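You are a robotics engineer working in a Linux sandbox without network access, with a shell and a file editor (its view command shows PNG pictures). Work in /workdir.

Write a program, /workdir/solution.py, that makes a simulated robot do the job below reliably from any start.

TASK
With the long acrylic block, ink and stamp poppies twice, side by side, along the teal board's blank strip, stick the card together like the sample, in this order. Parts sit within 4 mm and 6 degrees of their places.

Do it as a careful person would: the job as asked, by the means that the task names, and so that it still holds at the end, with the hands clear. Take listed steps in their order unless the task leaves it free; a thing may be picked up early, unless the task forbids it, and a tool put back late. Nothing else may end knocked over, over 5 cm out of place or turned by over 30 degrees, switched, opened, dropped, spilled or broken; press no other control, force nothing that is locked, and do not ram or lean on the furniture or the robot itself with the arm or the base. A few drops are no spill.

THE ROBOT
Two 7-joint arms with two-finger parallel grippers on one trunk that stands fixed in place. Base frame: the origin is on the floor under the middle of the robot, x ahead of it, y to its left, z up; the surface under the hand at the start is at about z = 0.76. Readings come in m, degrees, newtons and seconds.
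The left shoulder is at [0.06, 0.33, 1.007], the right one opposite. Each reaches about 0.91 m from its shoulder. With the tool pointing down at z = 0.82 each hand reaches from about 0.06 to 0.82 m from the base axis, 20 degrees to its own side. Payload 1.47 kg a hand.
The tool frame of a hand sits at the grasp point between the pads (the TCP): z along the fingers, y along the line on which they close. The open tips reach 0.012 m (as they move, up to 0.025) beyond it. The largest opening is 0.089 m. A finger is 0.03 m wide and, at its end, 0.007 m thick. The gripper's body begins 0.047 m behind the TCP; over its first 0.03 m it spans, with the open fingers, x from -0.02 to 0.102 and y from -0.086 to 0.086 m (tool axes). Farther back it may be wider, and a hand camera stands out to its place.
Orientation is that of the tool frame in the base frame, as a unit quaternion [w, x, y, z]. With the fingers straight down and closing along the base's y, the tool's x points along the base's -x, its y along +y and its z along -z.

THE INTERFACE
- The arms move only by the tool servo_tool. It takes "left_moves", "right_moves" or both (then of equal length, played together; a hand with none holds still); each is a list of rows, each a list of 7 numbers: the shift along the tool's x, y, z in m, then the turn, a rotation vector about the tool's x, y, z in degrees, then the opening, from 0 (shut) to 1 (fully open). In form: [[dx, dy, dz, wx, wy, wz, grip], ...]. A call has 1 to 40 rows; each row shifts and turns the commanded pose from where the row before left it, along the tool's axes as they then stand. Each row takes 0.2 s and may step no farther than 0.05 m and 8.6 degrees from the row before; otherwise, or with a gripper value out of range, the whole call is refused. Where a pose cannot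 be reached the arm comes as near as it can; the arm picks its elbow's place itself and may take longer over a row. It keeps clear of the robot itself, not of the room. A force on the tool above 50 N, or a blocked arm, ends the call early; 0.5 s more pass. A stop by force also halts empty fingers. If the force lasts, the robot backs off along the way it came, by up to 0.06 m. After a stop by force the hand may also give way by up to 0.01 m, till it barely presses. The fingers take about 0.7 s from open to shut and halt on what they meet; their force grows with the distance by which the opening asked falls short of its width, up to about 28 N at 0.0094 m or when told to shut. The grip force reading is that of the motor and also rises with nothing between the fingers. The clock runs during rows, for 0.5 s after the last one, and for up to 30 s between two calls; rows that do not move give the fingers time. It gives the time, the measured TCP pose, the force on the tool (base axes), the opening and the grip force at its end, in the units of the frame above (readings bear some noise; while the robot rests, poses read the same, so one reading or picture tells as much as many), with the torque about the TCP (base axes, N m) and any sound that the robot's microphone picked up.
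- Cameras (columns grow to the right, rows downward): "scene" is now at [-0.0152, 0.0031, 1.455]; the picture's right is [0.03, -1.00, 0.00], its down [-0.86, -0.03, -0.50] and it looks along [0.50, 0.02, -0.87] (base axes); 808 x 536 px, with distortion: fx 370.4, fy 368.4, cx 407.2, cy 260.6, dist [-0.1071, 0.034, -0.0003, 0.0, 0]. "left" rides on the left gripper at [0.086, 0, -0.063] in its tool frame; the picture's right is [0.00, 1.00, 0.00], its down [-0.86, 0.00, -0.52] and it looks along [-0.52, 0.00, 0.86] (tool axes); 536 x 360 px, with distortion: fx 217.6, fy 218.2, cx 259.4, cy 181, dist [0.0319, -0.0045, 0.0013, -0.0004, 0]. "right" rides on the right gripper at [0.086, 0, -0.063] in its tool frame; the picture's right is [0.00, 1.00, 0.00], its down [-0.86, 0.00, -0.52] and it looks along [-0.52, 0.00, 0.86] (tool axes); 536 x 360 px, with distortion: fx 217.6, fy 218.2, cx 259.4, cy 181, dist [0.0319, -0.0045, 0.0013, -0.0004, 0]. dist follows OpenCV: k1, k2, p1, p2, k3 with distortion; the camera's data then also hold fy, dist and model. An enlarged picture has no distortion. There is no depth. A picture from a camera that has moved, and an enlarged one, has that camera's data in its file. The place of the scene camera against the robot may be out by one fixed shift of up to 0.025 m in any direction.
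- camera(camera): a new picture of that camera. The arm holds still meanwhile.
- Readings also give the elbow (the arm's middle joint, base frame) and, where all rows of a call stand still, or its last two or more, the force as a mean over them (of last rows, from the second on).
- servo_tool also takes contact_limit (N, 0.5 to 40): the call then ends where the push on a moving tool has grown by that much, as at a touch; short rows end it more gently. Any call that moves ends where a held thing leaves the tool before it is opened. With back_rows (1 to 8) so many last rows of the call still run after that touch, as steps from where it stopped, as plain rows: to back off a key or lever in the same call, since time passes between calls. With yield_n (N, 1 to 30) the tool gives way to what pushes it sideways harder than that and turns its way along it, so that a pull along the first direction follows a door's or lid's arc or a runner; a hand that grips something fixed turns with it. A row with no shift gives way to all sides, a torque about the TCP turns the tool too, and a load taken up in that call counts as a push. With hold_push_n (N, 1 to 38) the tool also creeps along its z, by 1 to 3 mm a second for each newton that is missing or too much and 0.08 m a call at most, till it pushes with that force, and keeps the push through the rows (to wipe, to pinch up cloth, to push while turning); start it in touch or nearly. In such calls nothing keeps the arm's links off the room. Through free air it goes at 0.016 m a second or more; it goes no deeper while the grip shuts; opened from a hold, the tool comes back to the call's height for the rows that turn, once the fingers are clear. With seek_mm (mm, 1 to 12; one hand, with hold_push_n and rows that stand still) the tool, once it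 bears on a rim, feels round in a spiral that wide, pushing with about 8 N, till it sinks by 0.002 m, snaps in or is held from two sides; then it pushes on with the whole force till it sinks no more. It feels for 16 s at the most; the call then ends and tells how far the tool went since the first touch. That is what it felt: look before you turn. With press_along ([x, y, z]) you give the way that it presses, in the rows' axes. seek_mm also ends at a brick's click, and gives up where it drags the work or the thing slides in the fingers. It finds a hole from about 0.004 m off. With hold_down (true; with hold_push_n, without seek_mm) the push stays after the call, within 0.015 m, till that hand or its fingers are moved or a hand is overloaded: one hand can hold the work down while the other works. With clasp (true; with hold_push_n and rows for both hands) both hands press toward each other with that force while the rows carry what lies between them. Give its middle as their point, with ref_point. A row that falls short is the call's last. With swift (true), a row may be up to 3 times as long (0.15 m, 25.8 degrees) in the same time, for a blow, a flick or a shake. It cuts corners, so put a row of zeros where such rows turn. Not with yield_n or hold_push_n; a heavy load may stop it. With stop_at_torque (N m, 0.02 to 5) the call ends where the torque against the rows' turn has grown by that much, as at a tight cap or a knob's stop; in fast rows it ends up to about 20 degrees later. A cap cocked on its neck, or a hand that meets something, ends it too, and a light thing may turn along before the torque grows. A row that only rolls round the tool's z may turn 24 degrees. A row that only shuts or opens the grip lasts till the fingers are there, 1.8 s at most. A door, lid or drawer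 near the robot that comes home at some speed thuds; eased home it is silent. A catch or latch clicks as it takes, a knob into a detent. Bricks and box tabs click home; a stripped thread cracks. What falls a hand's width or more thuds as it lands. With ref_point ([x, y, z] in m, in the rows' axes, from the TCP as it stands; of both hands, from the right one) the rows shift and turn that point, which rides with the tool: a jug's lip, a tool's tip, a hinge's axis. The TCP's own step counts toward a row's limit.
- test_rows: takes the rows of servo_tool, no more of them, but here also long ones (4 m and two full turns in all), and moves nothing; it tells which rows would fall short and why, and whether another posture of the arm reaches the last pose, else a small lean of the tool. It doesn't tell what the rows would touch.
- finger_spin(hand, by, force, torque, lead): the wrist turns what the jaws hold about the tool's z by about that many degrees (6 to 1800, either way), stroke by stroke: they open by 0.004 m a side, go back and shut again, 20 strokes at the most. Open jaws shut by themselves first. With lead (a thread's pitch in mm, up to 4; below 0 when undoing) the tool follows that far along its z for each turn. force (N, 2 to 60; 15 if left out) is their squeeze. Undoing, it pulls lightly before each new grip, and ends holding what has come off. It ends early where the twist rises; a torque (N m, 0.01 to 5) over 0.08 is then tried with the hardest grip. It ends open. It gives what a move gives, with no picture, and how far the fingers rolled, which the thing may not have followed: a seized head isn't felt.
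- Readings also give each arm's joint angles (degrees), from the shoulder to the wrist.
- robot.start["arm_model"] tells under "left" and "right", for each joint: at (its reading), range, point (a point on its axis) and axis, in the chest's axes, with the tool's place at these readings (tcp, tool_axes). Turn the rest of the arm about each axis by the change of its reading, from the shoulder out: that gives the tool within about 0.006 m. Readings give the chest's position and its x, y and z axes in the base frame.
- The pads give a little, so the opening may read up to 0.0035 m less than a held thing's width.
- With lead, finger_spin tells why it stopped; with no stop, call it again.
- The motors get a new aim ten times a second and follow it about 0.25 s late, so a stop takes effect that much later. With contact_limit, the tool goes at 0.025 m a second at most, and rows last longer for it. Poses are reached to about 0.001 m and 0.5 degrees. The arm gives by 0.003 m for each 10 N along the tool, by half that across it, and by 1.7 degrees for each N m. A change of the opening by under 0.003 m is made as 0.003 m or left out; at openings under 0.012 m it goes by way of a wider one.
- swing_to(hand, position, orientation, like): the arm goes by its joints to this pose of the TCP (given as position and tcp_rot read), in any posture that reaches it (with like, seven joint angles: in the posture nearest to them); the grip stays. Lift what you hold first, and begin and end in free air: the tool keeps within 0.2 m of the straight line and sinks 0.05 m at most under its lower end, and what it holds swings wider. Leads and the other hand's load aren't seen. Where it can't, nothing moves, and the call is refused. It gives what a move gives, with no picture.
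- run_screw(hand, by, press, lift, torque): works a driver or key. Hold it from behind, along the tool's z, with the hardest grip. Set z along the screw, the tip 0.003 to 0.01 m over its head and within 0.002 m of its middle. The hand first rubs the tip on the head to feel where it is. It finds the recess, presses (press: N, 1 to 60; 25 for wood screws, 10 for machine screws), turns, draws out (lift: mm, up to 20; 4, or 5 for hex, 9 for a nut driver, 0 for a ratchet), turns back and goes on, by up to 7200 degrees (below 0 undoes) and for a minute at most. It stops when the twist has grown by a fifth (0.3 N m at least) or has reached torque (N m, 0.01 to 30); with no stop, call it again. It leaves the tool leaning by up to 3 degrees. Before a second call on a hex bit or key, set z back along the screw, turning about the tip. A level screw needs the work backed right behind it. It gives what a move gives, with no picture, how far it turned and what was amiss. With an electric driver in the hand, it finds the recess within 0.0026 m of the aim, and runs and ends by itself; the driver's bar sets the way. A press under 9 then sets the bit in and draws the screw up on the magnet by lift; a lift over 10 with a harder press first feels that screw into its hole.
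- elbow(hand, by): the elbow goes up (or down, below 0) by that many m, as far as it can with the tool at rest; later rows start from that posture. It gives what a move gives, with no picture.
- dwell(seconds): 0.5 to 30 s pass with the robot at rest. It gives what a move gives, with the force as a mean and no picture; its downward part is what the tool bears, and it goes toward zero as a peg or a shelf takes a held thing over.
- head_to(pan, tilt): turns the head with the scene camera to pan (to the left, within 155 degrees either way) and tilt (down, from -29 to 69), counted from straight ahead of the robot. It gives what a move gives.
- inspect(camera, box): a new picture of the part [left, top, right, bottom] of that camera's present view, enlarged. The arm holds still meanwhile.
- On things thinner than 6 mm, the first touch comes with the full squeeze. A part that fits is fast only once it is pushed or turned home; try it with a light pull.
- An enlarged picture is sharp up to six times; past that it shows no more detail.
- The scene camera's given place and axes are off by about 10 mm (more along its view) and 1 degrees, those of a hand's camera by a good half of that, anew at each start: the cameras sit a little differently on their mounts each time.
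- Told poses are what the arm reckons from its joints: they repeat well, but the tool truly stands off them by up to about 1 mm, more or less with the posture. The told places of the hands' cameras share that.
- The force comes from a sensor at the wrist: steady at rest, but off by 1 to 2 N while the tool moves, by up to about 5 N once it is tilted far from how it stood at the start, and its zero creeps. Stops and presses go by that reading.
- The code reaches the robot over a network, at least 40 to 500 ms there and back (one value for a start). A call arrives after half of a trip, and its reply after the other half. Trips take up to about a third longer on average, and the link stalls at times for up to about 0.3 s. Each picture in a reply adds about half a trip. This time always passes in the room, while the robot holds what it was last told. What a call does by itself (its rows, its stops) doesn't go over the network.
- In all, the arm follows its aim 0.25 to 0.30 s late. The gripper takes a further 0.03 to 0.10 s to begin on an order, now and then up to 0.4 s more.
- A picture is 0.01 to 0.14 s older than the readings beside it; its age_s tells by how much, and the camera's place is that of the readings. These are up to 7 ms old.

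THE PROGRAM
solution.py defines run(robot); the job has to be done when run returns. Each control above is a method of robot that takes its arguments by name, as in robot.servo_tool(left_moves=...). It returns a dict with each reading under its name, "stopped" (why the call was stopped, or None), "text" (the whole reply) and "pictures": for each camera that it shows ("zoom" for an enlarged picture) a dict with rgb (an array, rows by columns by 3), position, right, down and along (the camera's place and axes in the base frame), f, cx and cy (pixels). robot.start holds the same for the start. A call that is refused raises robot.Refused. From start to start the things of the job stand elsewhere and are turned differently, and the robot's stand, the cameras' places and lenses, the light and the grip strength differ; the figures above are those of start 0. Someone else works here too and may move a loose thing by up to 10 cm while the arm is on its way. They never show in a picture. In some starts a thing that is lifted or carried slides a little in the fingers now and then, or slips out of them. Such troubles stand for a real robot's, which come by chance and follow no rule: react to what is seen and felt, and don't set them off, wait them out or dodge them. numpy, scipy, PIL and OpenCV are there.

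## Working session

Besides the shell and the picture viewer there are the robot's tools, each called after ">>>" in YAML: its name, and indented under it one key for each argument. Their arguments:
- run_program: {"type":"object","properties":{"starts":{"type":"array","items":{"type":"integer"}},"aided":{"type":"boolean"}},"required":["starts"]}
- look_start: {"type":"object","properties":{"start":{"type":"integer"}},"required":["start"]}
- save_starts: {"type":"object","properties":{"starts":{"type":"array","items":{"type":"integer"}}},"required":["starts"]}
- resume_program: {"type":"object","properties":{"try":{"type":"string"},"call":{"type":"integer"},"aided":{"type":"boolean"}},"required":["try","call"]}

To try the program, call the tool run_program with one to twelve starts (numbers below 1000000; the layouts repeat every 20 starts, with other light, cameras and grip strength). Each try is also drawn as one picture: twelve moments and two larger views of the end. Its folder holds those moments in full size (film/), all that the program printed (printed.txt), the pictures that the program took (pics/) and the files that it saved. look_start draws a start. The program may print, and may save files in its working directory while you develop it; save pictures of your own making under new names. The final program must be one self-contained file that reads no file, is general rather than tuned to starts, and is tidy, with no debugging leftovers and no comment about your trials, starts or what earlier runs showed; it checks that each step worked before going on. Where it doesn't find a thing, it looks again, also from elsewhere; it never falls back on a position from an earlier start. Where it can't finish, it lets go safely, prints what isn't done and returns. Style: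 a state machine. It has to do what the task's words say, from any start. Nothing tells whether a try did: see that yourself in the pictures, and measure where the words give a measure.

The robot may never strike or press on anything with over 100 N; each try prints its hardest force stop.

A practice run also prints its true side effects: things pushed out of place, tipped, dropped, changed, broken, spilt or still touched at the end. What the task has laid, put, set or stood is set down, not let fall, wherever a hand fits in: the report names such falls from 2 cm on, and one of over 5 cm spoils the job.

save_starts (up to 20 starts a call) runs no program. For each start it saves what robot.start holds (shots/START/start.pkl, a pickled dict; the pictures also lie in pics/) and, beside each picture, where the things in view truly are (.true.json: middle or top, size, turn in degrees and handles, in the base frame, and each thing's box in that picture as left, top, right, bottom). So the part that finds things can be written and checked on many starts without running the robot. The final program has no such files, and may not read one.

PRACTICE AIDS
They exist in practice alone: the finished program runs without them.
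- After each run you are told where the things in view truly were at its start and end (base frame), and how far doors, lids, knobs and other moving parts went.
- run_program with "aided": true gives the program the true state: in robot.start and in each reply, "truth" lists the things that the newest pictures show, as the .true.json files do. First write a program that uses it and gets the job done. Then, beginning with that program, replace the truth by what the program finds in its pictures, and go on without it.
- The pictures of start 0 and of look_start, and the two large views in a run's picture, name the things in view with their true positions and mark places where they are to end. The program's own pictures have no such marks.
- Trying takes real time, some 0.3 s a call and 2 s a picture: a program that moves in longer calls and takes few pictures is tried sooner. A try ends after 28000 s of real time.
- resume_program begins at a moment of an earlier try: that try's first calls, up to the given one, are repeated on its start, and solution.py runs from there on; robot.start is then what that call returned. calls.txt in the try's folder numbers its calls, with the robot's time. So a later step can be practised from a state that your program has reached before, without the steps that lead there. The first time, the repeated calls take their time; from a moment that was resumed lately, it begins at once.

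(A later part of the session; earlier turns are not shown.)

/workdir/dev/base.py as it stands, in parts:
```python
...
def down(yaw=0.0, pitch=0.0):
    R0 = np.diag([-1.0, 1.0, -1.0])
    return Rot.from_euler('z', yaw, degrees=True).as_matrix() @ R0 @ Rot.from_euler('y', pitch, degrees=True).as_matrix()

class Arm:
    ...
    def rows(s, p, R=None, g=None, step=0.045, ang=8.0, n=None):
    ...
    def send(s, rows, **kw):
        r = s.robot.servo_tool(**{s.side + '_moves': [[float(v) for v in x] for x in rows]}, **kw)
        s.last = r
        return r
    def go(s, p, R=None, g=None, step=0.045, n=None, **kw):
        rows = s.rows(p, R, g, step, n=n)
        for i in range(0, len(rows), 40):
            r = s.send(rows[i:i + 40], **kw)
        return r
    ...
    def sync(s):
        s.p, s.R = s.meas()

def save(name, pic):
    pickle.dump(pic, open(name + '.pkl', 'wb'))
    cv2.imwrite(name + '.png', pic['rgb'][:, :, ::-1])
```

>>> run_program:
  starts: [0]
  aided: true

```text
start 0: the program ran to its end; ended at 15 s after 17 calls; force stops 0; side effects: none; picture: runs/002_start0/film.png
truly, at the start (base frame, m): long acrylic block middle [0.509, -0.301, 0.772], turned 161.0 degrees; blank strip middle [0.287, -0.112, 0.78], turned -90.0 degrees; red dotted border middle [0.365, -0.112, 0.78], turned -90.0 degrees; red dotted border middle [0.407, -0.112, 0.78], turned -90.0 degrees; green banner middle [0.403, 0.22, 0.78], turned -90.0 degrees; red paper poppy middle [0.343, 0.258, 0.78], turned -90.0 degrees; orange paper poppy middle [0.343, 0.186, 0.78], turned -90.0 degrees; black poppy centre middle [0.279, 0.258, 0.781], turned -90.0 degrees; black poppy centre middle [0.279, 0.186, 0.781], turned -90.0 degrees; black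 ink pad middle [0.371, -0.318, 0.769], turned 0.0 degrees; poppy field cling stamp middle [0.509, -0.301, 0.762], turned -19.0 degrees; sample card easel middle [0.404, 0.06, 0.831], turned -90.0 degrees; teal layout board middle [0.335, 0.06, 0.769], turned -90.0 degrees; cream card base middle [0.295, 0.06, 0.772], turned -90.0 degrees; dragonfly cling stamp middle [0.646, 0.248, 0.767], turned -79.0 degrees; grid paper middle [0.636, 0.098, 0.763], its own corners [[0.497, 0.314, 0.763], [0.496, -0.118, 0.763], [0.775, -0.119, 0.763], [0.776, 0.313, 0.763]], 100% lying open
truly, at the end (base frame, m): long acrylic block middle [0.509, -0.301, 0.772], turned 161.0 degrees; blank strip middle [0.287, -0.112, 0.78], turned -90.0 degrees; red dotted border middle [0.365, -0.112, 0.78], turned -90.0 degrees; red dotted border middle [0.407, -0.112, 0.78], turned -90.0 degrees; green banner middle [0.403, 0.22, 0.78], turned -90.0 degrees; red paper poppy middle [0.343, 0.258, 0.78], turned -90.0 degrees; orange paper poppy middle [0.343, 0.186, 0.78], turned -90.0 degrees; black poppy centre middle [0.279, 0.258, 0.781], turned -90.0 degrees; black poppy centre middle [0.279, 0.186, 0.781], turned -90.0 degrees; cream card base middle [0.295, 0.06, 0.772], turned -90.0 degrees; teal layout board middle [0.335, 0.06, 0.769], turned -90.0 degrees; sample card easel middle [0.404, 0.06, 0.831], turned -90.0 degrees; black ink pad middle [0.371, -0.318, 0.769], turned 0.0 degrees; poppy field cling stamp middle [0.509, -0.301, 0.762], turned -19.0 degrees; grid paper middle [0.636, 0.098, 0.763], its own corners [[0.497, 0.314, 0.763], [0.496, -0.118, 0.763], [0.775, -0.119, 0.763], [0.776, 0.313, 0.763]], 100% lying open; white card strip middle [0.652, 0.095, 0.765],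 its own corners [[0.625, 0.166, 0.766], [0.622, 0.026, 0.765], [0.679, 0.025, 0.765], [0.682, 0.164, 0.766]], 100% lying open
truly, parts that move: stamp cleaner spray trigger turns from 0 (shut) to 20 (open) degrees: -0 at the start, -0 to -0 on the way, -0 at the end
0.0001, -0.0, 1.0071]
chest axes: [[1.0, 0.0, 0.0], [0.0, 1.0, 0.0], [0.0, 0.0, 1.0]]
head pan, tilt: [2.0, 59.9]
clock: 9.2
left_position: [0.3195, 0.2195, 0.86]
left_tcp_rot: [0.0, 0.001, 1.0, 0.0]
left_force: [-0.1, 0.0, -0.1]
left_ft_torque: [-0.01, -0.01, 0.0]
left_finger_gap: 0.0888
left_grasp_force: 0.0
left_joint angles: [59.1, -35.0, -38.5, 161.4, -27.5, 50.7, -135.9]
left_elbow: [0.019, 0.462, 1.2709]
right_position: [0.3098, -0.1111, 0.8596]
right_tcp_rot: [0.0, 0.0, 1.0, 0.0]
right_force: [0.0, 0.0, 0.1]
right_ft_torque: [-0.01, 0.0, 0.01]
right_finger_gap: 0.0888
right_grasp_force: 0.0
right_joint angles: [88.0, -24.5, -47.9, 152.7, -24.8, 47.1, -119.7]
right_elbow: [0.0958, -0.421, 1.288]
left joints allow a turn about the tool's z of: [70.0, -360.0]
chest position: [0.0001, -0.0, 1.0071]
chest axes: [[1.0, 0.0, 0.0], [0.0, 1.0, 0.0], [0.0, 0.0, 1.0]]
head pan, tilt: [2.0, 59.9]
clock: 12.8
left_position: [0.2896, 0.0594, 0.9199]
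left_tcp_rot: [0.001, 0.001, 1.0, 0.002]
left_force: [-0.2, -0.1, 0.1]
left_ft_torque: [0.0, -0.02, 0.01]
left_finger_gap: 0.0888
left_grasp_force: 0.0
left_joint angles: [75.9, -20.8, -25.0, 144.0, -10.7, 55.6, -121.6]
left_elbow: [0.0669, 0.393, 1.2979]
right_position: [0.3103, -0.2496, 0.9495]
right_tcp_rot: [0.0, 0.0, 1.0, 0.0]
right_force: [0.0, 0.1, 0.1]
right_ft_torque: [-0.02, 0.01, 0.0]
right_finger_gap: 0.0888
right_grasp_force: 0.1
right_joint angles: [66.6, -56.2, -39.4, 153.2, -32.7, 78.0, -130.3]
right_elbow: [0.003, -0.5461, 1.204]
left joints allow a turn about the tool's z of: [90.0, -350.0]
chest position: [0.0001, -0.0, 1.0071]
chest axes: [[1.0, 0.0, 0.0], [0.0, 1.0, 0.0], [0.0, 0.0, 1.0]]
head pan, tilt: [2.0, 59.9]
clock: 14.0
left_position: [0.29, 0.0596, 0.8496]
left_tcp_rot: [0.0, 0.001, 1.0, 0.001]
left_force: [-0.2, 0.2, -0.2]
left_ft_torque: [-0.05, -0.03, 0.0]
left_finger_gap: 0.0888
left_grasp_force: 0.1
left_joint angles: [76.3, -12.1, -27.1, 149.8, -8.4, 41.4, -124.1]
left_elbow: [0.08, 0.3511, 1.303]
right_position: [0.3103, -0.2495, 0.9495]
right_tcp_rot: [0.0, 0.0, 1.0, 0.0]
right_force: [-0.1, 0.1, 0.2]
right_ft_torque: [-0.03, -0.02, 0.0]
right_finger_gap: 0.0888
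right_grasp_force: 0.0
right_joint angles: [66.6, -56.2, -39.4, 153.3, -32.7, 77.9, -130.3]
right_elbow: [0.003, -0.5461, 1.204]
left joints allow a turn about the tool's z of: [90.0, -310.0]
chest position: [0.0001, -0.0, 1.0071]
chest axes: [[1.0, 0.0, 0.0], [0.0, 1.0, 0.0], [0.0, 0.0, 1.0]]
head pan, tilt: [2.0, 59.9]
```

```bash
cd /workdir; ls -R runs/002_start0 | head -80; head -60 runs/002_start0/printed.txt; cat runs/002_start0/calls.txt
```

```text
runs/002_start0:
calls.txt
film
film.png
l_card.pkl
l_card.png
l_parts.pkl
l_parts.png
lz_card.pkl
lz_card.png
pics
printed.txt
r_block.pkl
r_block.png
r_strip.pkl
r_strip.png
rz_block.pkl
rz_block.png
solution.py
z_block.pkl
z_block.png
z_card.pkl
z_card.png
z_left.pkl
z_left.png
z_right.pkl
z_right.png
z_sample.pkl
z_sample.png

runs/002_start0/film:
00_0s.png
01_0s.png
02_7s.png
03_7s.png
04_7s.png
05_7s.png
06_13s.png
07_13s.png
08_13s.png
09_13s.png
10_15s.png
11_15s.png

runs/002_start0/pics:
000_left.json
000_left.png
000_right.json
000_right.png
000_scene.json
000_scene.png
001_zoom.json
001_zoom.png
002_zoom.json
002_zoom.png
003_zoom.json
003_zoom.png
004_zoom.json
004_zoom.png
005_zoom.json
005_zoom.png
007_right.json
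007_right.png
008_zoom.json
008_zoom.png
011_right.json
011_right.png
013_left.json
013_left.png
018_left.json
018_left.png
019_zoom.json
019_zoom.png
5.91 times; it has an f, cx and cy of its own
{'position': array([-0.0152,  0.0031,  1.455 ]), 'right': array([ 0.035 , -0.9994,  0.    ]), 'down': array([-0.8645, -0.0303, -0.5017]), 'along': array([ 0.5013,  0.0176, -0.8651]), 'f': 2187.7, 'cx': 521.7, 'cy': 362.8, 'age_s': 0.032} (539, 808, 3)
clock: 3.7
left_position: [0.4053, 0.2241, 1.0728]
left_tcp_rot: [0.001, 0.001, 1.0, 0.0]
left_force: [-0.1, 0.3, -0.4]
left_ft_torque: [-0.04, -0.03, 0.0]
left_finger_gap: 0.0888
left_grasp_force: 0.1
left_joint angles: [64.4, -30.1, -36.1, 121.4, -17.3, 83.9, -146.0]
left_elbow: [0.04, 0.443, 1.2821]
right_position: [0.5297, -0.2995, 0.8809]
right_tcp_rot: [-0.003, -0.001, 1.0, 0.001]
right_force: [0.0, 0.3, 0.0]
right_ft_torque: [-0.03, -0.01, 0.0]
right_finger_gap: 0.0888
right_grasp_force: 0.0
right_joint angles: [112.4, -23.7, -104.1, 122.8, -28.2, 54.9, -155.7]
right_elbow: [0.1561, -0.43, 1.2699]
right joints allow a turn about the tool's z of: [350.0, -40.0]
chest position: [0.0002, 0.0001, 1.0071]
chest axes: [[1.0, 0.0, -0.0001], [0.0, 1.0, -0.0001], [0.0001, 0.0001, 1.0]]
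head pan, tilt: [2.0, 59.9]
dict_keys([])
taken
clock: 6.7
left_position: [0.4052, 0.2239, 1.0728]
left_tcp_rot: [0.0, 0.001, 1.0, 0.0]
left_force: [-0.1, 0.2, -0.1]
left_ft_torque: [-0.02, -0.01, 0.0]
left_finger_gap: 0.0888
left_grasp_force: 0.1
left_joint angles: [64.5, -30.0, -36.1, 121.3, -17.3, 84.0, -146.0]
left_elbow: [0.0407, 0.442, 1.2819]
right_position: [0.3092, -0.1109, 0.8596]
right_tcp_rot: [0.001, 0.0, 1.0, -0.001]
right_force: [-0.1, 0.1, 0.2]
right_ft_torque: [-0.02, -0.01, 0.01]
right_finger_gap: 0.0888
right_grasp_force: 0.0
right_joint angles: [87.9, -24.4, -47.6, 152.7, -24.9, 47.1, -119.5]
right_elbow: [0.096, -0.42, 1.2878]
right joints allow a turn about the tool's z of: [320.0, -80.0]
chest position: [0.0001, -0.0, 1.0071]
chest axes: [[1.0, 0.0, 0.0], [0.0, 1.0, 0.0], [0.0, 0.0, 1.0]]
head pan, tilt: [2.0, 59.9]
clock: 9.2
left_position: [0.3195, 0.2195, 0.86]
left_tcp_rot: [0.0, 0.001, 1.0, 0.0]
left_force: [-0.1, 0.0, -0.1]
left_ft_torque: [-0.01, -0.01, 0.0]
left_finger_gap: 0.0888
left_grasp_force: 0.0
left_joint angles: [59.1, -35.0, -38.5, 161.4, -27.5, 50.7, -135.9]
left_elbow: [0.019, 0.462, 1.2709]
right_position: [0.3098, -0.1111, 0.8596]
right_tcp_rot: [0.0, 0.0, 1.0, 0.0]
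right_force: [0.0, 0.0, 0.1]
right_ft_torque: [-0.01, 0.0, 0.01]
right_finger_gap: 0.0888
1 0.2 s inspect
2 0.6 s inspect
3 1.0 s inspect
4 1.4 s inspect
5 1.8 s inspect
6 3.7 s servo_tool
7 4.0 s camera
8 4.3 s inspect
9 6.7 s servo_tool
10 6.9 s camera
11 9.2 s servo_tool
12 9.4 s camera
13 11.2 s servo_tool
14 12.8 s servo_tool
15 14.0 s servo_tool
16 14.3 s camera
17 14.7 s inspect
```

View /workdir/runs/002_start0/film.png

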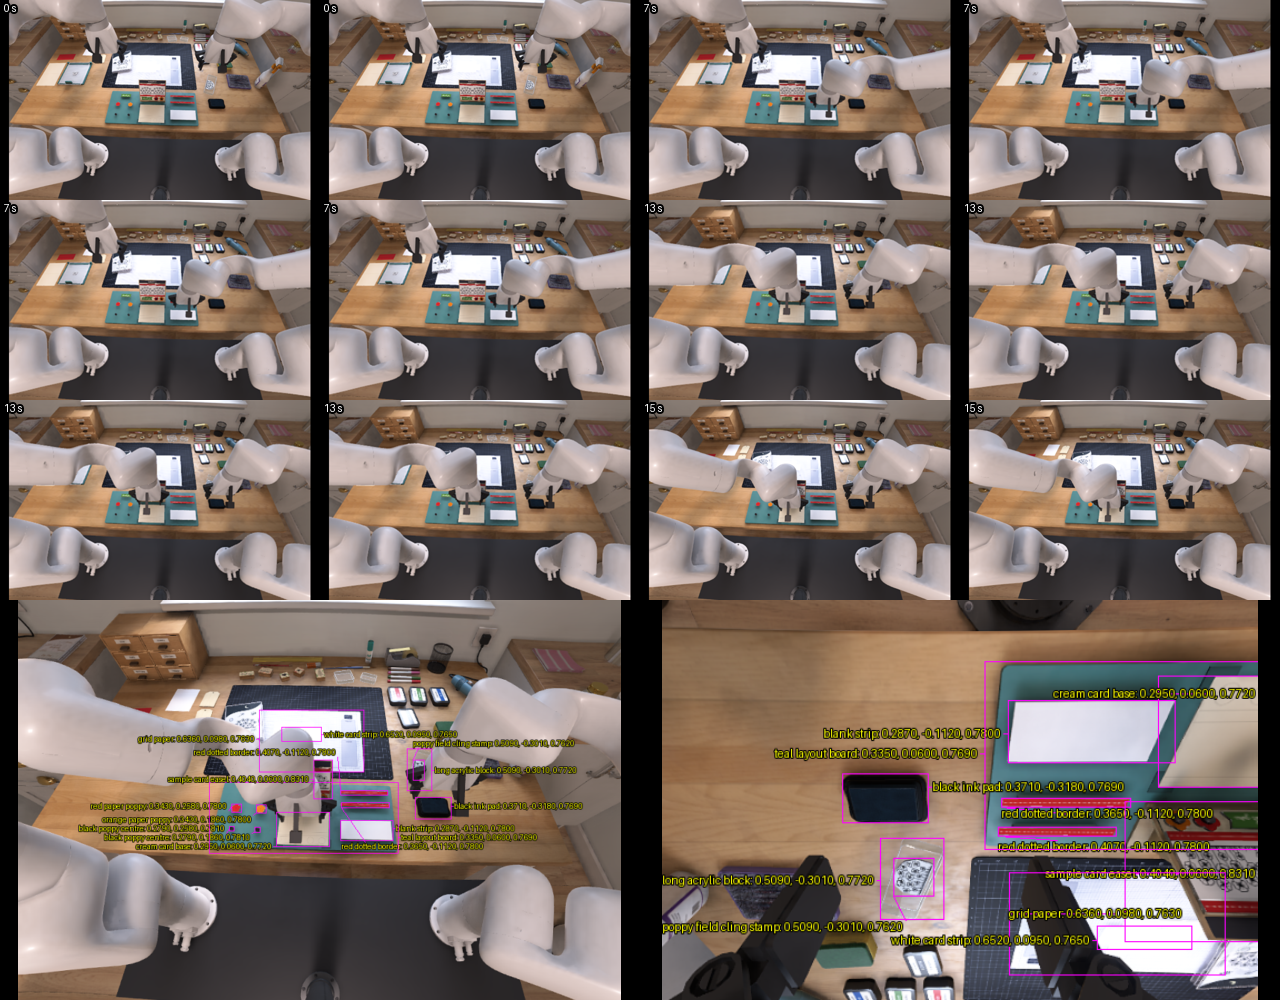

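View /workdir/runs/002_start0/z_sample.png

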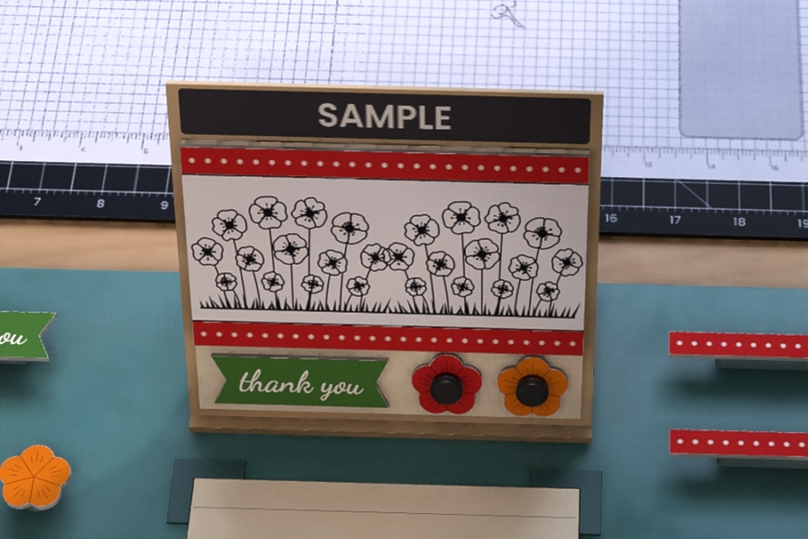

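View /workdir/runs/002_start0/lz_card.png

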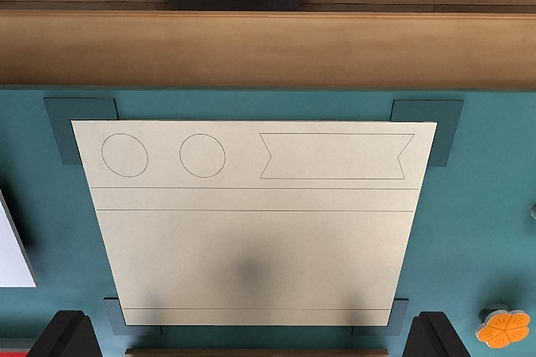

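View /workdir/runs/002_start0/rz_block.png

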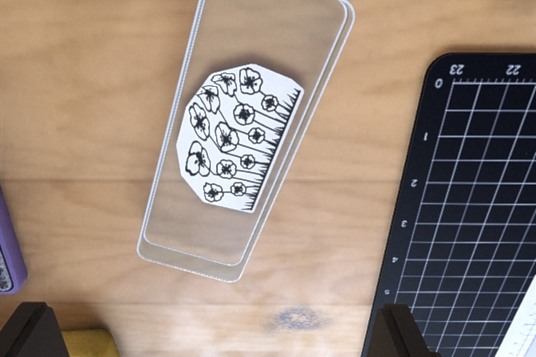

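```bash
cd /workdir/runs/002_start0; python3 -c "
import cv2,numpy as np
a=[cv2.imread(n+'.png') for n in ['r_block','r_strip','l_parts','l_card']]
cv2.imwrite('/tmp/a.png',cv2.resize(np.vstack([np.hstack(a[:2]),np.hstack(a[2:])]),None,fx=1.4,fy=1.4))
a=[cv2.resize(cv2.imread(n+'.png'),(700,540)) for n in ['z_left','z_right','z_card','z_block']]
cv2.imwrite('/tmp/b.png',np.vstack([np.hstack(a[:2]),np.hstack(a[2:])]))
"
```

```text
(no output)
```

View /tmp/a.png

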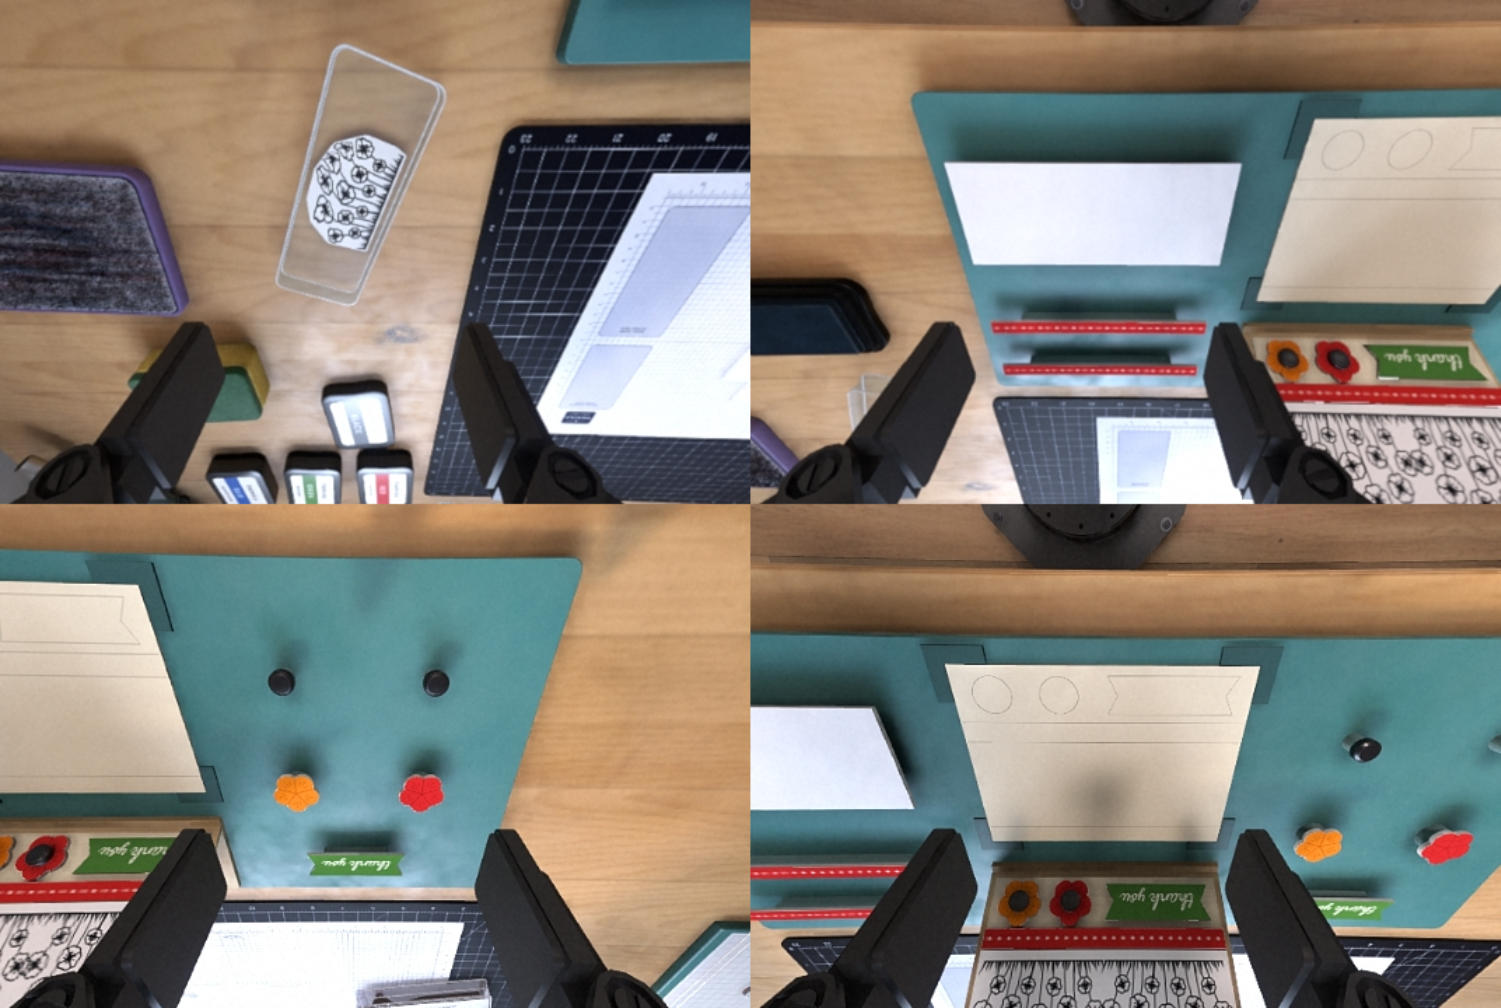

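View /tmp/b.png

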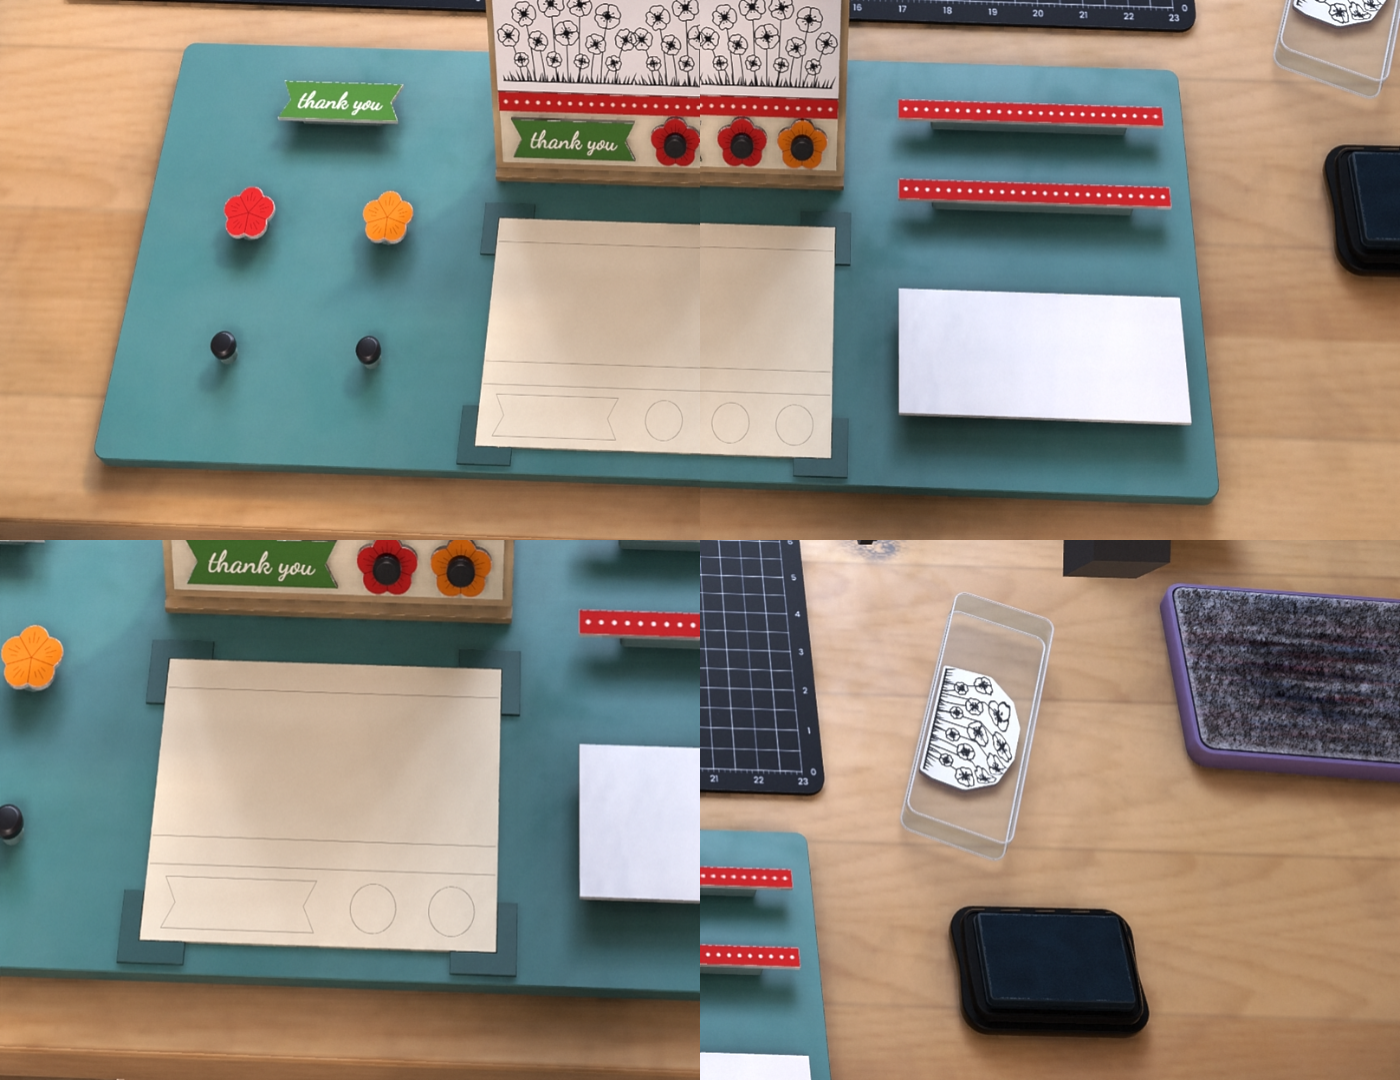

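```bash
cd /workdir; cat >> dev/base.py <<'EOF'

def tip(gap):
    s = 0.6448 - (0.0888 - gap) / 0.11
    return 0.012 + 0.055 * np.sqrt(1 - s * s) - 0.042039

def brief(r, side, tag=''):
    print(tag, 't', r['clock'], 'p', r[side + '_position'], 'q', r[side + '_tcp_rot'], 'F', r[side + '_force'], 'T', r[side + '_ft_torque'], 'gap', r[side + '_finger_gap'], 'gf', r[side + '_grasp_force'], 'stop', r['stopped'])
    extra = [l for l in r['text'].split('\n') if not l.startswith(('left', 'right', 'chest', 'head', 'clock'))]
    if extra: print('    ', extra)

def truth(r, names=None):
    t = r['truth']
    if isinstance(t, dict): t = t.get('things', t)
    return t

def turn_to(A, p, yaw0, yaw1, g=None):
    n = max(1, int(np.ceil(abs(yaw1 - yaw0) / 8)), int(np.ceil(np.linalg.norm(np.array(p) - A.p) / 0.04)))
    p0 = A.p.copy(); rows = []
    for i in range(1, n + 1):
        rows += A.rows(p0 + (np.array(p) - p0) * i / n, down(yaw0 + (yaw1 - yaw0) * i / n), g, n=1)
    for i in range(0, len(rows), 40):
        r = A.send(rows[i:i + 40])
    return r
EOF
cat dev/base.py > solution.py; cat >> solution.py <<'EOF'

def run(robot):
    L, R = Arm(robot, 'left'), Arm(robot, 'right')
    print(type(robot.start['truth']), str(robot.start['truth'])[:300])
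    b = np.array([0.509, -0.301]); g = -199
    r = turn_to(R, [*b, 0.88], 0, g); brief(r, 'right', 'over'); print(r['text'])
    save('a0', robot.camera(camera='right')['pictures']['right'])
    r = R.go([*b, 0.7885], g=0.9, step=0.02); brief(r, 'right', 'down')
    r = R.go(R.p, g=0.0); brief(r, 'right', 'shut')
    save('a1', robot.camera(camera='right')['pictures']['right'])
    r = R.go([*b, 0.86], step=0.02); brief(r, 'right', 'up')
    r = turn_to(R, [0.371, -0.318, 0.85], g, -90); brief(r, 'right', 'overpad')
    save('a2', robot.camera(camera='right')['pictures']['right'])
    for k, y in enumerate([-0.112 + 0.034, -0.112 - 0.034]):
        r = R.go([0.371, -0.318, 0.85]); 
        r = R.go([0.371, -0.318, 0.815], step=0.02); brief(r, 'right', 'near')
        r = R.go([0.371, -0.318, 0.795], step=0.002, contact_limit=3); brief(r, 'right', 'touch'); R.sync()
        r = R.go(R.p, n=8, hold_push_n=15); brief(r, 'right', 'push'); R.sync()
        save(f'a3_{k}', robot.inspect(camera='scene', box=[490, 220, 625, 310])['pictures']['zoom'])
        r = R.go([0.371, -0.318, 0.85], down(-90), step=0.02); brief(r, 'right', 'up')
        r = R.go([0.287, y, 0.85]); 
        r = R.go([0.287, y, 0.818], step=0.02); brief(r, 'right', 'near')
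        save(f'a4_{k}', robot.camera(camera='right')['pictures']['right'])
        r = R.go([0.287, y, 0.80], step=0.002, contact_limit=3); brief(r, 'right', 'touch'); R.sync()
        r = R.go(R.p, n=8, hold_push_n=20); brief(r, 'right', 'push'); R.sync()
        r = R.go([*R.p[:2], 0.85], step=0.01); brief(r, 'right', 'up')
        r = R.go([0.287, -0.2, 0.87], down(-90))
        r = robot.camera(camera='right'); save(f'a5_{k}', r['pictures']['right'])
        for t in truth(r): print(t)
    r = turn_to(R, [*b, 0.86], -90, g)
    r = R.go([*b, 0.80], step=0.02)
    r = R.go([*b, 0.78], step=0.002, contact_limit=3); brief(r, 'right', 'touch'); R.sync()
    r = R.go(R.p, g=0.9)
    r = R.go([*b, 0.88], step=0.02)
    r = robot.inspect(camera='scene', box=[400, 245, 535, 335]); save('a6', r['pictures']['zoom'])
    for t in truth(r): print(t)
EOF
```

```text
(no output)
```

>>> run_program:
  starts: [0]
  aided: true

```text
start 0: the program ran to its end; ended at 68 s after 42 calls; force stops 0; side effects: none; picture: runs/003_start0/film.png
truly, at the start (base frame, m): long acrylic block middle [0.509, -0.301, 0.772], turned 161.0 degrees; blank strip middle [0.287, -0.112, 0.78], turned -90.0 degrees; red dotted border middle [0.365, -0.112, 0.78], turned -90.0 degrees; red dotted border middle [0.407, -0.112, 0.78], turned -90.0 degrees; green banner middle [0.403, 0.22, 0.78], turned -90.0 degrees; red paper poppy middle [0.343, 0.258, 0.78], turned -90.0 degrees; orange paper poppy middle [0.343, 0.186, 0.78], turned -90.0 degrees; black poppy centre middle [0.279, 0.258, 0.781], turned -90.0 degrees; black poppy centre middle [0.279, 0.186, 0.781], turned -90.0 degrees; black ink pad middle [0.371, -0.318, 0.769], turned 0.0 degrees; poppy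 field cling stamp middle [0.509, -0.301, 0.762], turned -19.0 degrees; sample card easel middle [0.404, 0.06, 0.831], turned -90.0 degrees; teal layout board middle [0.335, 0.06, 0.769], turned -90.0 degrees; cream card base middle [0.295, 0.06, 0.772], turned -90.0 degrees; dragonfly cling stamp middle [0.646, 0.248, 0.767], turned -79.0 degrees; grid paper middle [0.636, 0.098, 0.763], its own corners [[0.497, 0.314, 0.763], [0.496, -0.118, 0.763], [0.775, -0.119, 0.763], [0.776, 0.313, 0.763]], 100% lying open
truly, at the end (base frame, m): long acrylic block middle [0.509, -0.302, 0.772], turned 161.0 degrees; blank strip middle [0.287, -0.112, 0.78], turned -90.0 degrees; red dotted border middle [0.365, -0.112, 0.78], turned -90.0 degrees; red dotted border middle [0.407, -0.112, 0.78], turned -90.0 degrees; green banner middle [0.403, 0.22, 0.78], turned -90.0 degrees; red paper poppy middle [0.343, 0.258, 0.78], turned -90.0 degrees; orange paper poppy middle [0.343, 0.186, 0.78], turned -90.0 degrees; black poppy centre middle [0.279, 0.258, 0.781], turned -90.0 degrees; black poppy centre middle [0.279, 0.186, 0.781], turned -90.0 degrees; poppy field cling stamp middle [0.509, -0.302, 0.762], turned -19.0 degrees; black ink pad middle [0.376, -0.317, 0.769], turned 0.0 degrees; stamp scrub pad middle [0.545, -0.5, 0.767], turned -93.0 degrees; sponge middle [0.68, -0.43, 0.776]; black ink pad lid middle [0.746, -0.295, 0.766], turned -82.0 degrees; sample card easel middle [0.404, 0.06, 0.831], turned -90.0 degrees; stamp cleaner spray trigger middle [0.498, -0.62, 0.94], turned to -0.0 degrees (shut 0.0, open 20.0)
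truly, parts that move: stamp cleaner spray trigger turns from 0 (shut) to 20 (open) degrees: -0 at the start, -0 to -0 on the way, -0 at the end
ne, as far along as the tool got"]
{'name': 'long acrylic block', 'centre': [0.509, -0.302, 0.772], 'size': [0.148, 0.059, 0.016], 'yaw': 161.0, 'tilt': 0, 'foot_top_z': [0.764, 0.78]}
{'name': 'blank strip', 'centre': [0.287, -0.112, 0.78], 'size': [0.14, 0.057, 0.002], 'yaw': -90.0, 'tilt': 0, 'foot_top_z': [0.779, 0.781]}
{'name': 'red dotted border', 'centre': [0.365, -0.112, 0.78], 'size': [0.14, 0.01, 0.002], 'yaw': -90.0, 'tilt': 0, 'foot_top_z': [0.779, 0.781]}
{'name': 'red dotted border', 'centre': [0.407, -0.112, 0.78], 'size': [0.14, 0.01, 0.002], 'yaw': -90.0, 'tilt': 0, 'foot_top_z': [0.779, 0.781]}
{'name': 'green banner', 'centre': [0.403, 0.22, 0.78], 'size': [0.064, 0.02, 0.002], 'yaw': -90.0, 'tilt': 0, 'foot_top_z': [0.779, 0.781]}
{'name': 'red paper poppy', 'centre': [0.343, 0.258, 0.78], 'size': [0.024, 0.025, 0.002], 'yaw': -90.0, 'tilt': 0, 'foot_top_z': [0.779, 0.781]}
{'name': 'orange paper poppy', 'centre': [0.343, 0.186, 0.78], 'size': [0.024, 0.025, 0.002], 'yaw': -90.0, 'tilt': 0, 'foot_top_z': [0.779, 0.781]}
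{'name': 'black poppy centre', 'centre': [0.279, 0.258, 0.781], 'size': [0.012, 0.012, 0.005], 'yaw': -90.0, 'tilt': 0, 'foot_top_z': [0.779, 0.784]}
{'name': 'black poppy centre', 'centre': [0.279, 0.186, 0.781], 'size': [0.012, 0.012, 0.005], 'yaw': -90.0, 'tilt': 0, 'foot_top_z': [0.779, 0.784]}
{'name': 'poppy field cling stamp', 'centre': [0.509, -0.302, 0.762], 'size': [0.076, 0.05, 0.004], 'yaw': -19.0, 'tilt': 180, 'foot_top_z': [0.76, 0.764]}
{'name': 'black ink pad', 'centre': [0.376, -0.317, 0.769], 'size': [0.066, 0.097, 0.018], 'yaw': 0.0, 'tilt': 0, 'foot_top_z': [0.76, 0.778]}
{'name': 'stamp scrub pad', 'centre': [0.545, -0.5, 0.767], 'size': [0.15, 0.112, 0.015], 'yaw': -93.0, 'tilt': 0, 'foot_top_z': [0.76, 0.775]}
{'name': 'sponge', 'centre': [0.68, -0.43, 0.776], 'corners': [[0.714, -0.472, 0.763], [0.706, -0.383, 0.763], [0.646, -0.388, 0.777], [0.654, -0.477, 0.789]], 'top_z': 0.792}
{'name': 'black ink pad lid', 'centre': [0.746, -0.295, 0.766], 'size': [0.065, 0.096, 0.013], 'yaw': -82.0, 'tilt': 0, 'foot_top_z': [0.76, 0.773]}
{'name': 'sample card easel', 'centre': [0.404, 0.06, 0.831], 'size': [0.148, 0.069, 0.121], 'yaw': -90.0, 'tilt': 0, 'foot_top_z': [0.771, 0.892]}
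{'name': 'stamp cleaner spray trigger', 'centre': [0.498, -0.62, 0.94], 'handles': [[0.492, -0.616, 0.935]], 'moves': 'turns', 'axis': [-0.5, -0.87, 0.0], 'pivot': [0.502, -0.622, 0.963], 'now': -0.0, 'shut_open': [0.0, 20.0]}
```

```bash
cd /workdir/runs/003_start0; grep -v "^{'name\|^left\|^chest\|^head" printed.txt | cut -c1-330; python3 -c "
import cv2,numpy as np
a=[cv2.resize(cv2.imread(n+'.png'),(536,360)) for n in ['a0','a1','a2','a3_0','a4_0','a5_0','a4_1','a5_1','a6']]
cv2.imwrite('/tmp/a.png',np.vstack([np.hstack(a[i:i+3]) for i in (0,3,6)]))
"
```

```text
<class 'list'> [{'name': 'long acrylic block', 'centre': [0.509, -0.301, 0.772], 'size': [0.148, 0.059, 0.016], 'yaw': 161.0, 'tilt': 0, 'foot_top_z': [0.764, 0.78]}, {'name': 'blank strip', 'centre': [0.287, -0.112, 0.78], 'size': [0.14, 0.057, 0.002], 'yaw': -90.0, 'tilt': 0, 'foot_top_z': [0.779, 0.781]}, {'nam
over t 5.7 p [0.5095, -0.3013, 0.8792] q [0.0, 0.986, -0.168, 0.0] F [0.3, 0.1, 0.2] T [-0.02, 0.01, 0.0] gap 0.0888 gf 0.1 stop None
clock: 5.7
right_position: [0.5095, -0.3013, 0.8792]
right_tcp_rot: [0.0, 0.986, -0.168, 0.0]
right_force: [0.3, 0.1, 0.2]
right_ft_torque: [-0.02, 0.01, 0.0]
right_finger_gap: 0.0888
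right_grasp_force: 0.1
right_joint angles: [46.6, 4.1, -43.4, 128.9, 3.8, 48.2, 20.1]
right_elbow: [0.127, -0.312, 1.297]
right joints allow a turn about the tool's z of: [190.0, -190.0]
down t 8.1 p [0.5085, -0.3015, 0.7875] q [0.0, 0.986, -0.165, 0.0] F [0.0, 0.1, -0.1] T [-0.02, -0.01, 0.0] gap 0.08 gf 0.0 stop None
shut t 10.1 p [0.5087, -0.3008, 0.7879] q [-0.001, 0.986, -0.165, 0.0] F [0.1, 0.0, 0.0] T [0.03, 0.0, -0.01] gap 0.0588 gf 28.1 stop None
up t 12.1 p [0.5092, -0.3018, 0.8594] q [-0.001, 0.986, -0.165, 0.0] F [0.0, 0.2, -1.7] T [-0.03, 0.0, -0.01] gap 0.0588 gf 28.6 stop None
overpad t 15.7 p [0.3708, -0.3184, 0.8494] q [-0.001, 0.706, 0.708, -0.002] F [-0.1, 0.0, -1.4] T [0.0, -0.02, 0.0] gap 0.0588 gf 27.7 stop None
near t 18.3 p [0.3709, -0.3184, 0.8146] q [0.001, 0.707, 0.707, 0.001] F [0.0, 0.2, -1.5] T [-0.02, -0.01, 0.01] gap 0.0588 gf 28.0 stop None
touch t 20.4 p [0.3707, -0.3177, 0.8056] q [0.001, 0.706, 0.708, 0.0] F [-0.1, 0.0, -1.5] T [0.0, -0.02, 0.0] gap 0.0588 gf 28.6 stop stopped in row 6 (right hand): the force on the tool changed by as much as was asked; the commanded pose now lies on the row's line, as far along as the tool got
     ["stopped in row 6 (right hand): the force on the tool changed by as much as was asked; the commanded pose now lies on the row's line, as far along as the tool got"]
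push t 22.8 p [0.374, -0.3175, 0.8055] q [0.001, 0.707, 0.707, 0.001] F [-0.5, 1.7, 12.2] T [-0.08, 0.27, 0.0] gap 0.0588 gf 28.1 stop None
up t 24.6 p [0.3682, -0.3183, 0.8431] q [-0.001, 0.707, 0.707, -0.001] F [-0.1, 0.2, -1.6] T [-0.03, -0.04, 0.0] gap 0.0588 gf 27.9 stop None
near t 29.5 p [0.2836, -0.0787, 0.8108] q [-0.001, 0.706, 0.708, -0.001] F [-0.1, 0.1, -1.4] T [-0.02, -0.02, 0.0] gap 0.0588 gf 28.0 stop None
touch t 31.3 p [0.2841, -0.0781, 0.8092] q [-0.001, 0.707, 0.707, -0.001] F [-0.4, 0.0, -0.1] T [-0.05, -0.04, -0.01] gap 0.0588 gf 27.5 stop stopped in row 3 (right hand): the force on the tool changed by as much as was asked; the commanded pose now lies on the row's line, as far along as the tool got
     ["stopped in row 3 (right hand): the force on the tool changed by as much as was asked; the commanded pose now lies on the row's line, as far along as the tool got"]
push t 33.7 p [0.2842, -0.078, 0.809] q [0.001, 0.707, 0.707, -0.001] F [-6.0, -7.0, 19.5] T [-0.24, -0.01, -0.01] gap 0.0588 gf 27.7 stop None
up t 35.5 p [0.2842, -0.0785, 0.8432] q [0.001, 0.707, 0.707, -0.001] F [0.0, 0.0, -1.7] T [-0.01, -0.01, 0.0] gap 0.0588 gf 27.8 stop None
near t 40.3 p [0.3708, -0.3179, 0.8079] q [-0.001, 0.707, 0.707, 0.001] F [0.1, 0.1, -0.7] T [-0.04, 0.0, 0.0] gap 0.0588 gf 27.8 stop None
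touch t 41.4 p [0.3709, -0.318, 0.8078] q [-0.001, 0.707, 0.707, 0.001] F [0.3, 0.3, 0.3] T [-0.07, 0.02, -0.01] gap 0.0588 gf 27.9 stop stopped in row 2 (right hand): the force on the tool changed by as much as was asked; the commanded pose now lies on the row's line, as far along as the tool got
     ["stopped in row 2 (right hand): the force on the tool changed by as much as was asked; the commanded pose now lies on the row's line, as far along as the tool got"]
push t 43.8 p [0.373, -0.3176, 0.8076] q [-0.001, 0.706, 0.708, 0.001] F [-1.0, 0.3, 11.9] T [-0.3, 0.17, 0.01] gap 0.0588 gf 27.2 stop None
up t 45.6 p [0.3683, -0.3188, 0.8445] q [-0.001, 0.707, 0.707, 0.001] F [0.0, 0.2, -1.8] T [-0.02, -0.02, 0.0] gap 0.0588 gf 28.2 stop None
near t 50.3 p [0.2848, -0.1462, 0.8123] q [-0.001, 0.707, 0.707, -0.001] F [-0.2, 0.2, -1.5] T [-0.03, -0.03, 0.01] gap 0.0588 gf 27.9 stop None
touch t 52.0 p [0.2848, -0.1463, 0.8111] q [-0.001, 0.707, 0.707, -0.001] F [0.1, -0.1, -0.1] T [-0.02, 0.0, 0.01] gap 0.0588 gf 28.3 stop stopped in row 3 (right hand): the force on the tool changed by as much as was asked; the commanded pose now lies on the row's line, as far along as the tool got
     ["stopped in row 3 (right hand): the force on the tool changed by as much as was asked; the commanded pose now lies on the row's line, as far along as the tool got"]
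push t 54.3 p [0.2849, -0.1463, 0.811] q [-0.002, 0.707, 0.707, -0.002] F [-5.6, -6.1, 17.8] T [-0.08, 0.13, 0.04] gap 0.0588 gf 28.0 stop None
up t 55.9 p [0.2845, -0.1465, 0.8433] q [-0.001, 0.707, 0.707, -0.001] F [0.0, 0.0, -1.9] T [0.0, 0.0, 0.01] gap 0.0588 gf 28.0 stop None
touch t 64.3 p [0.5084, -0.3017, 0.7899] q [-0.002, 0.986, -0.164, 0.001] F [0.0, -0.1, 0.0] T [-0.01, 0.04, 0.01] gap 0.0588 gf 27.5 stop stopped in row 5 (right hand): the force on the tool changed by as much as was asked; the commanded pose now lies on the row's line, as far along as the tool got
     ["stopped in row 5 (right hand): the force on the tool changed by as much as was asked; the commanded pose now lies on the row's line, as far along as the tool got"]
```

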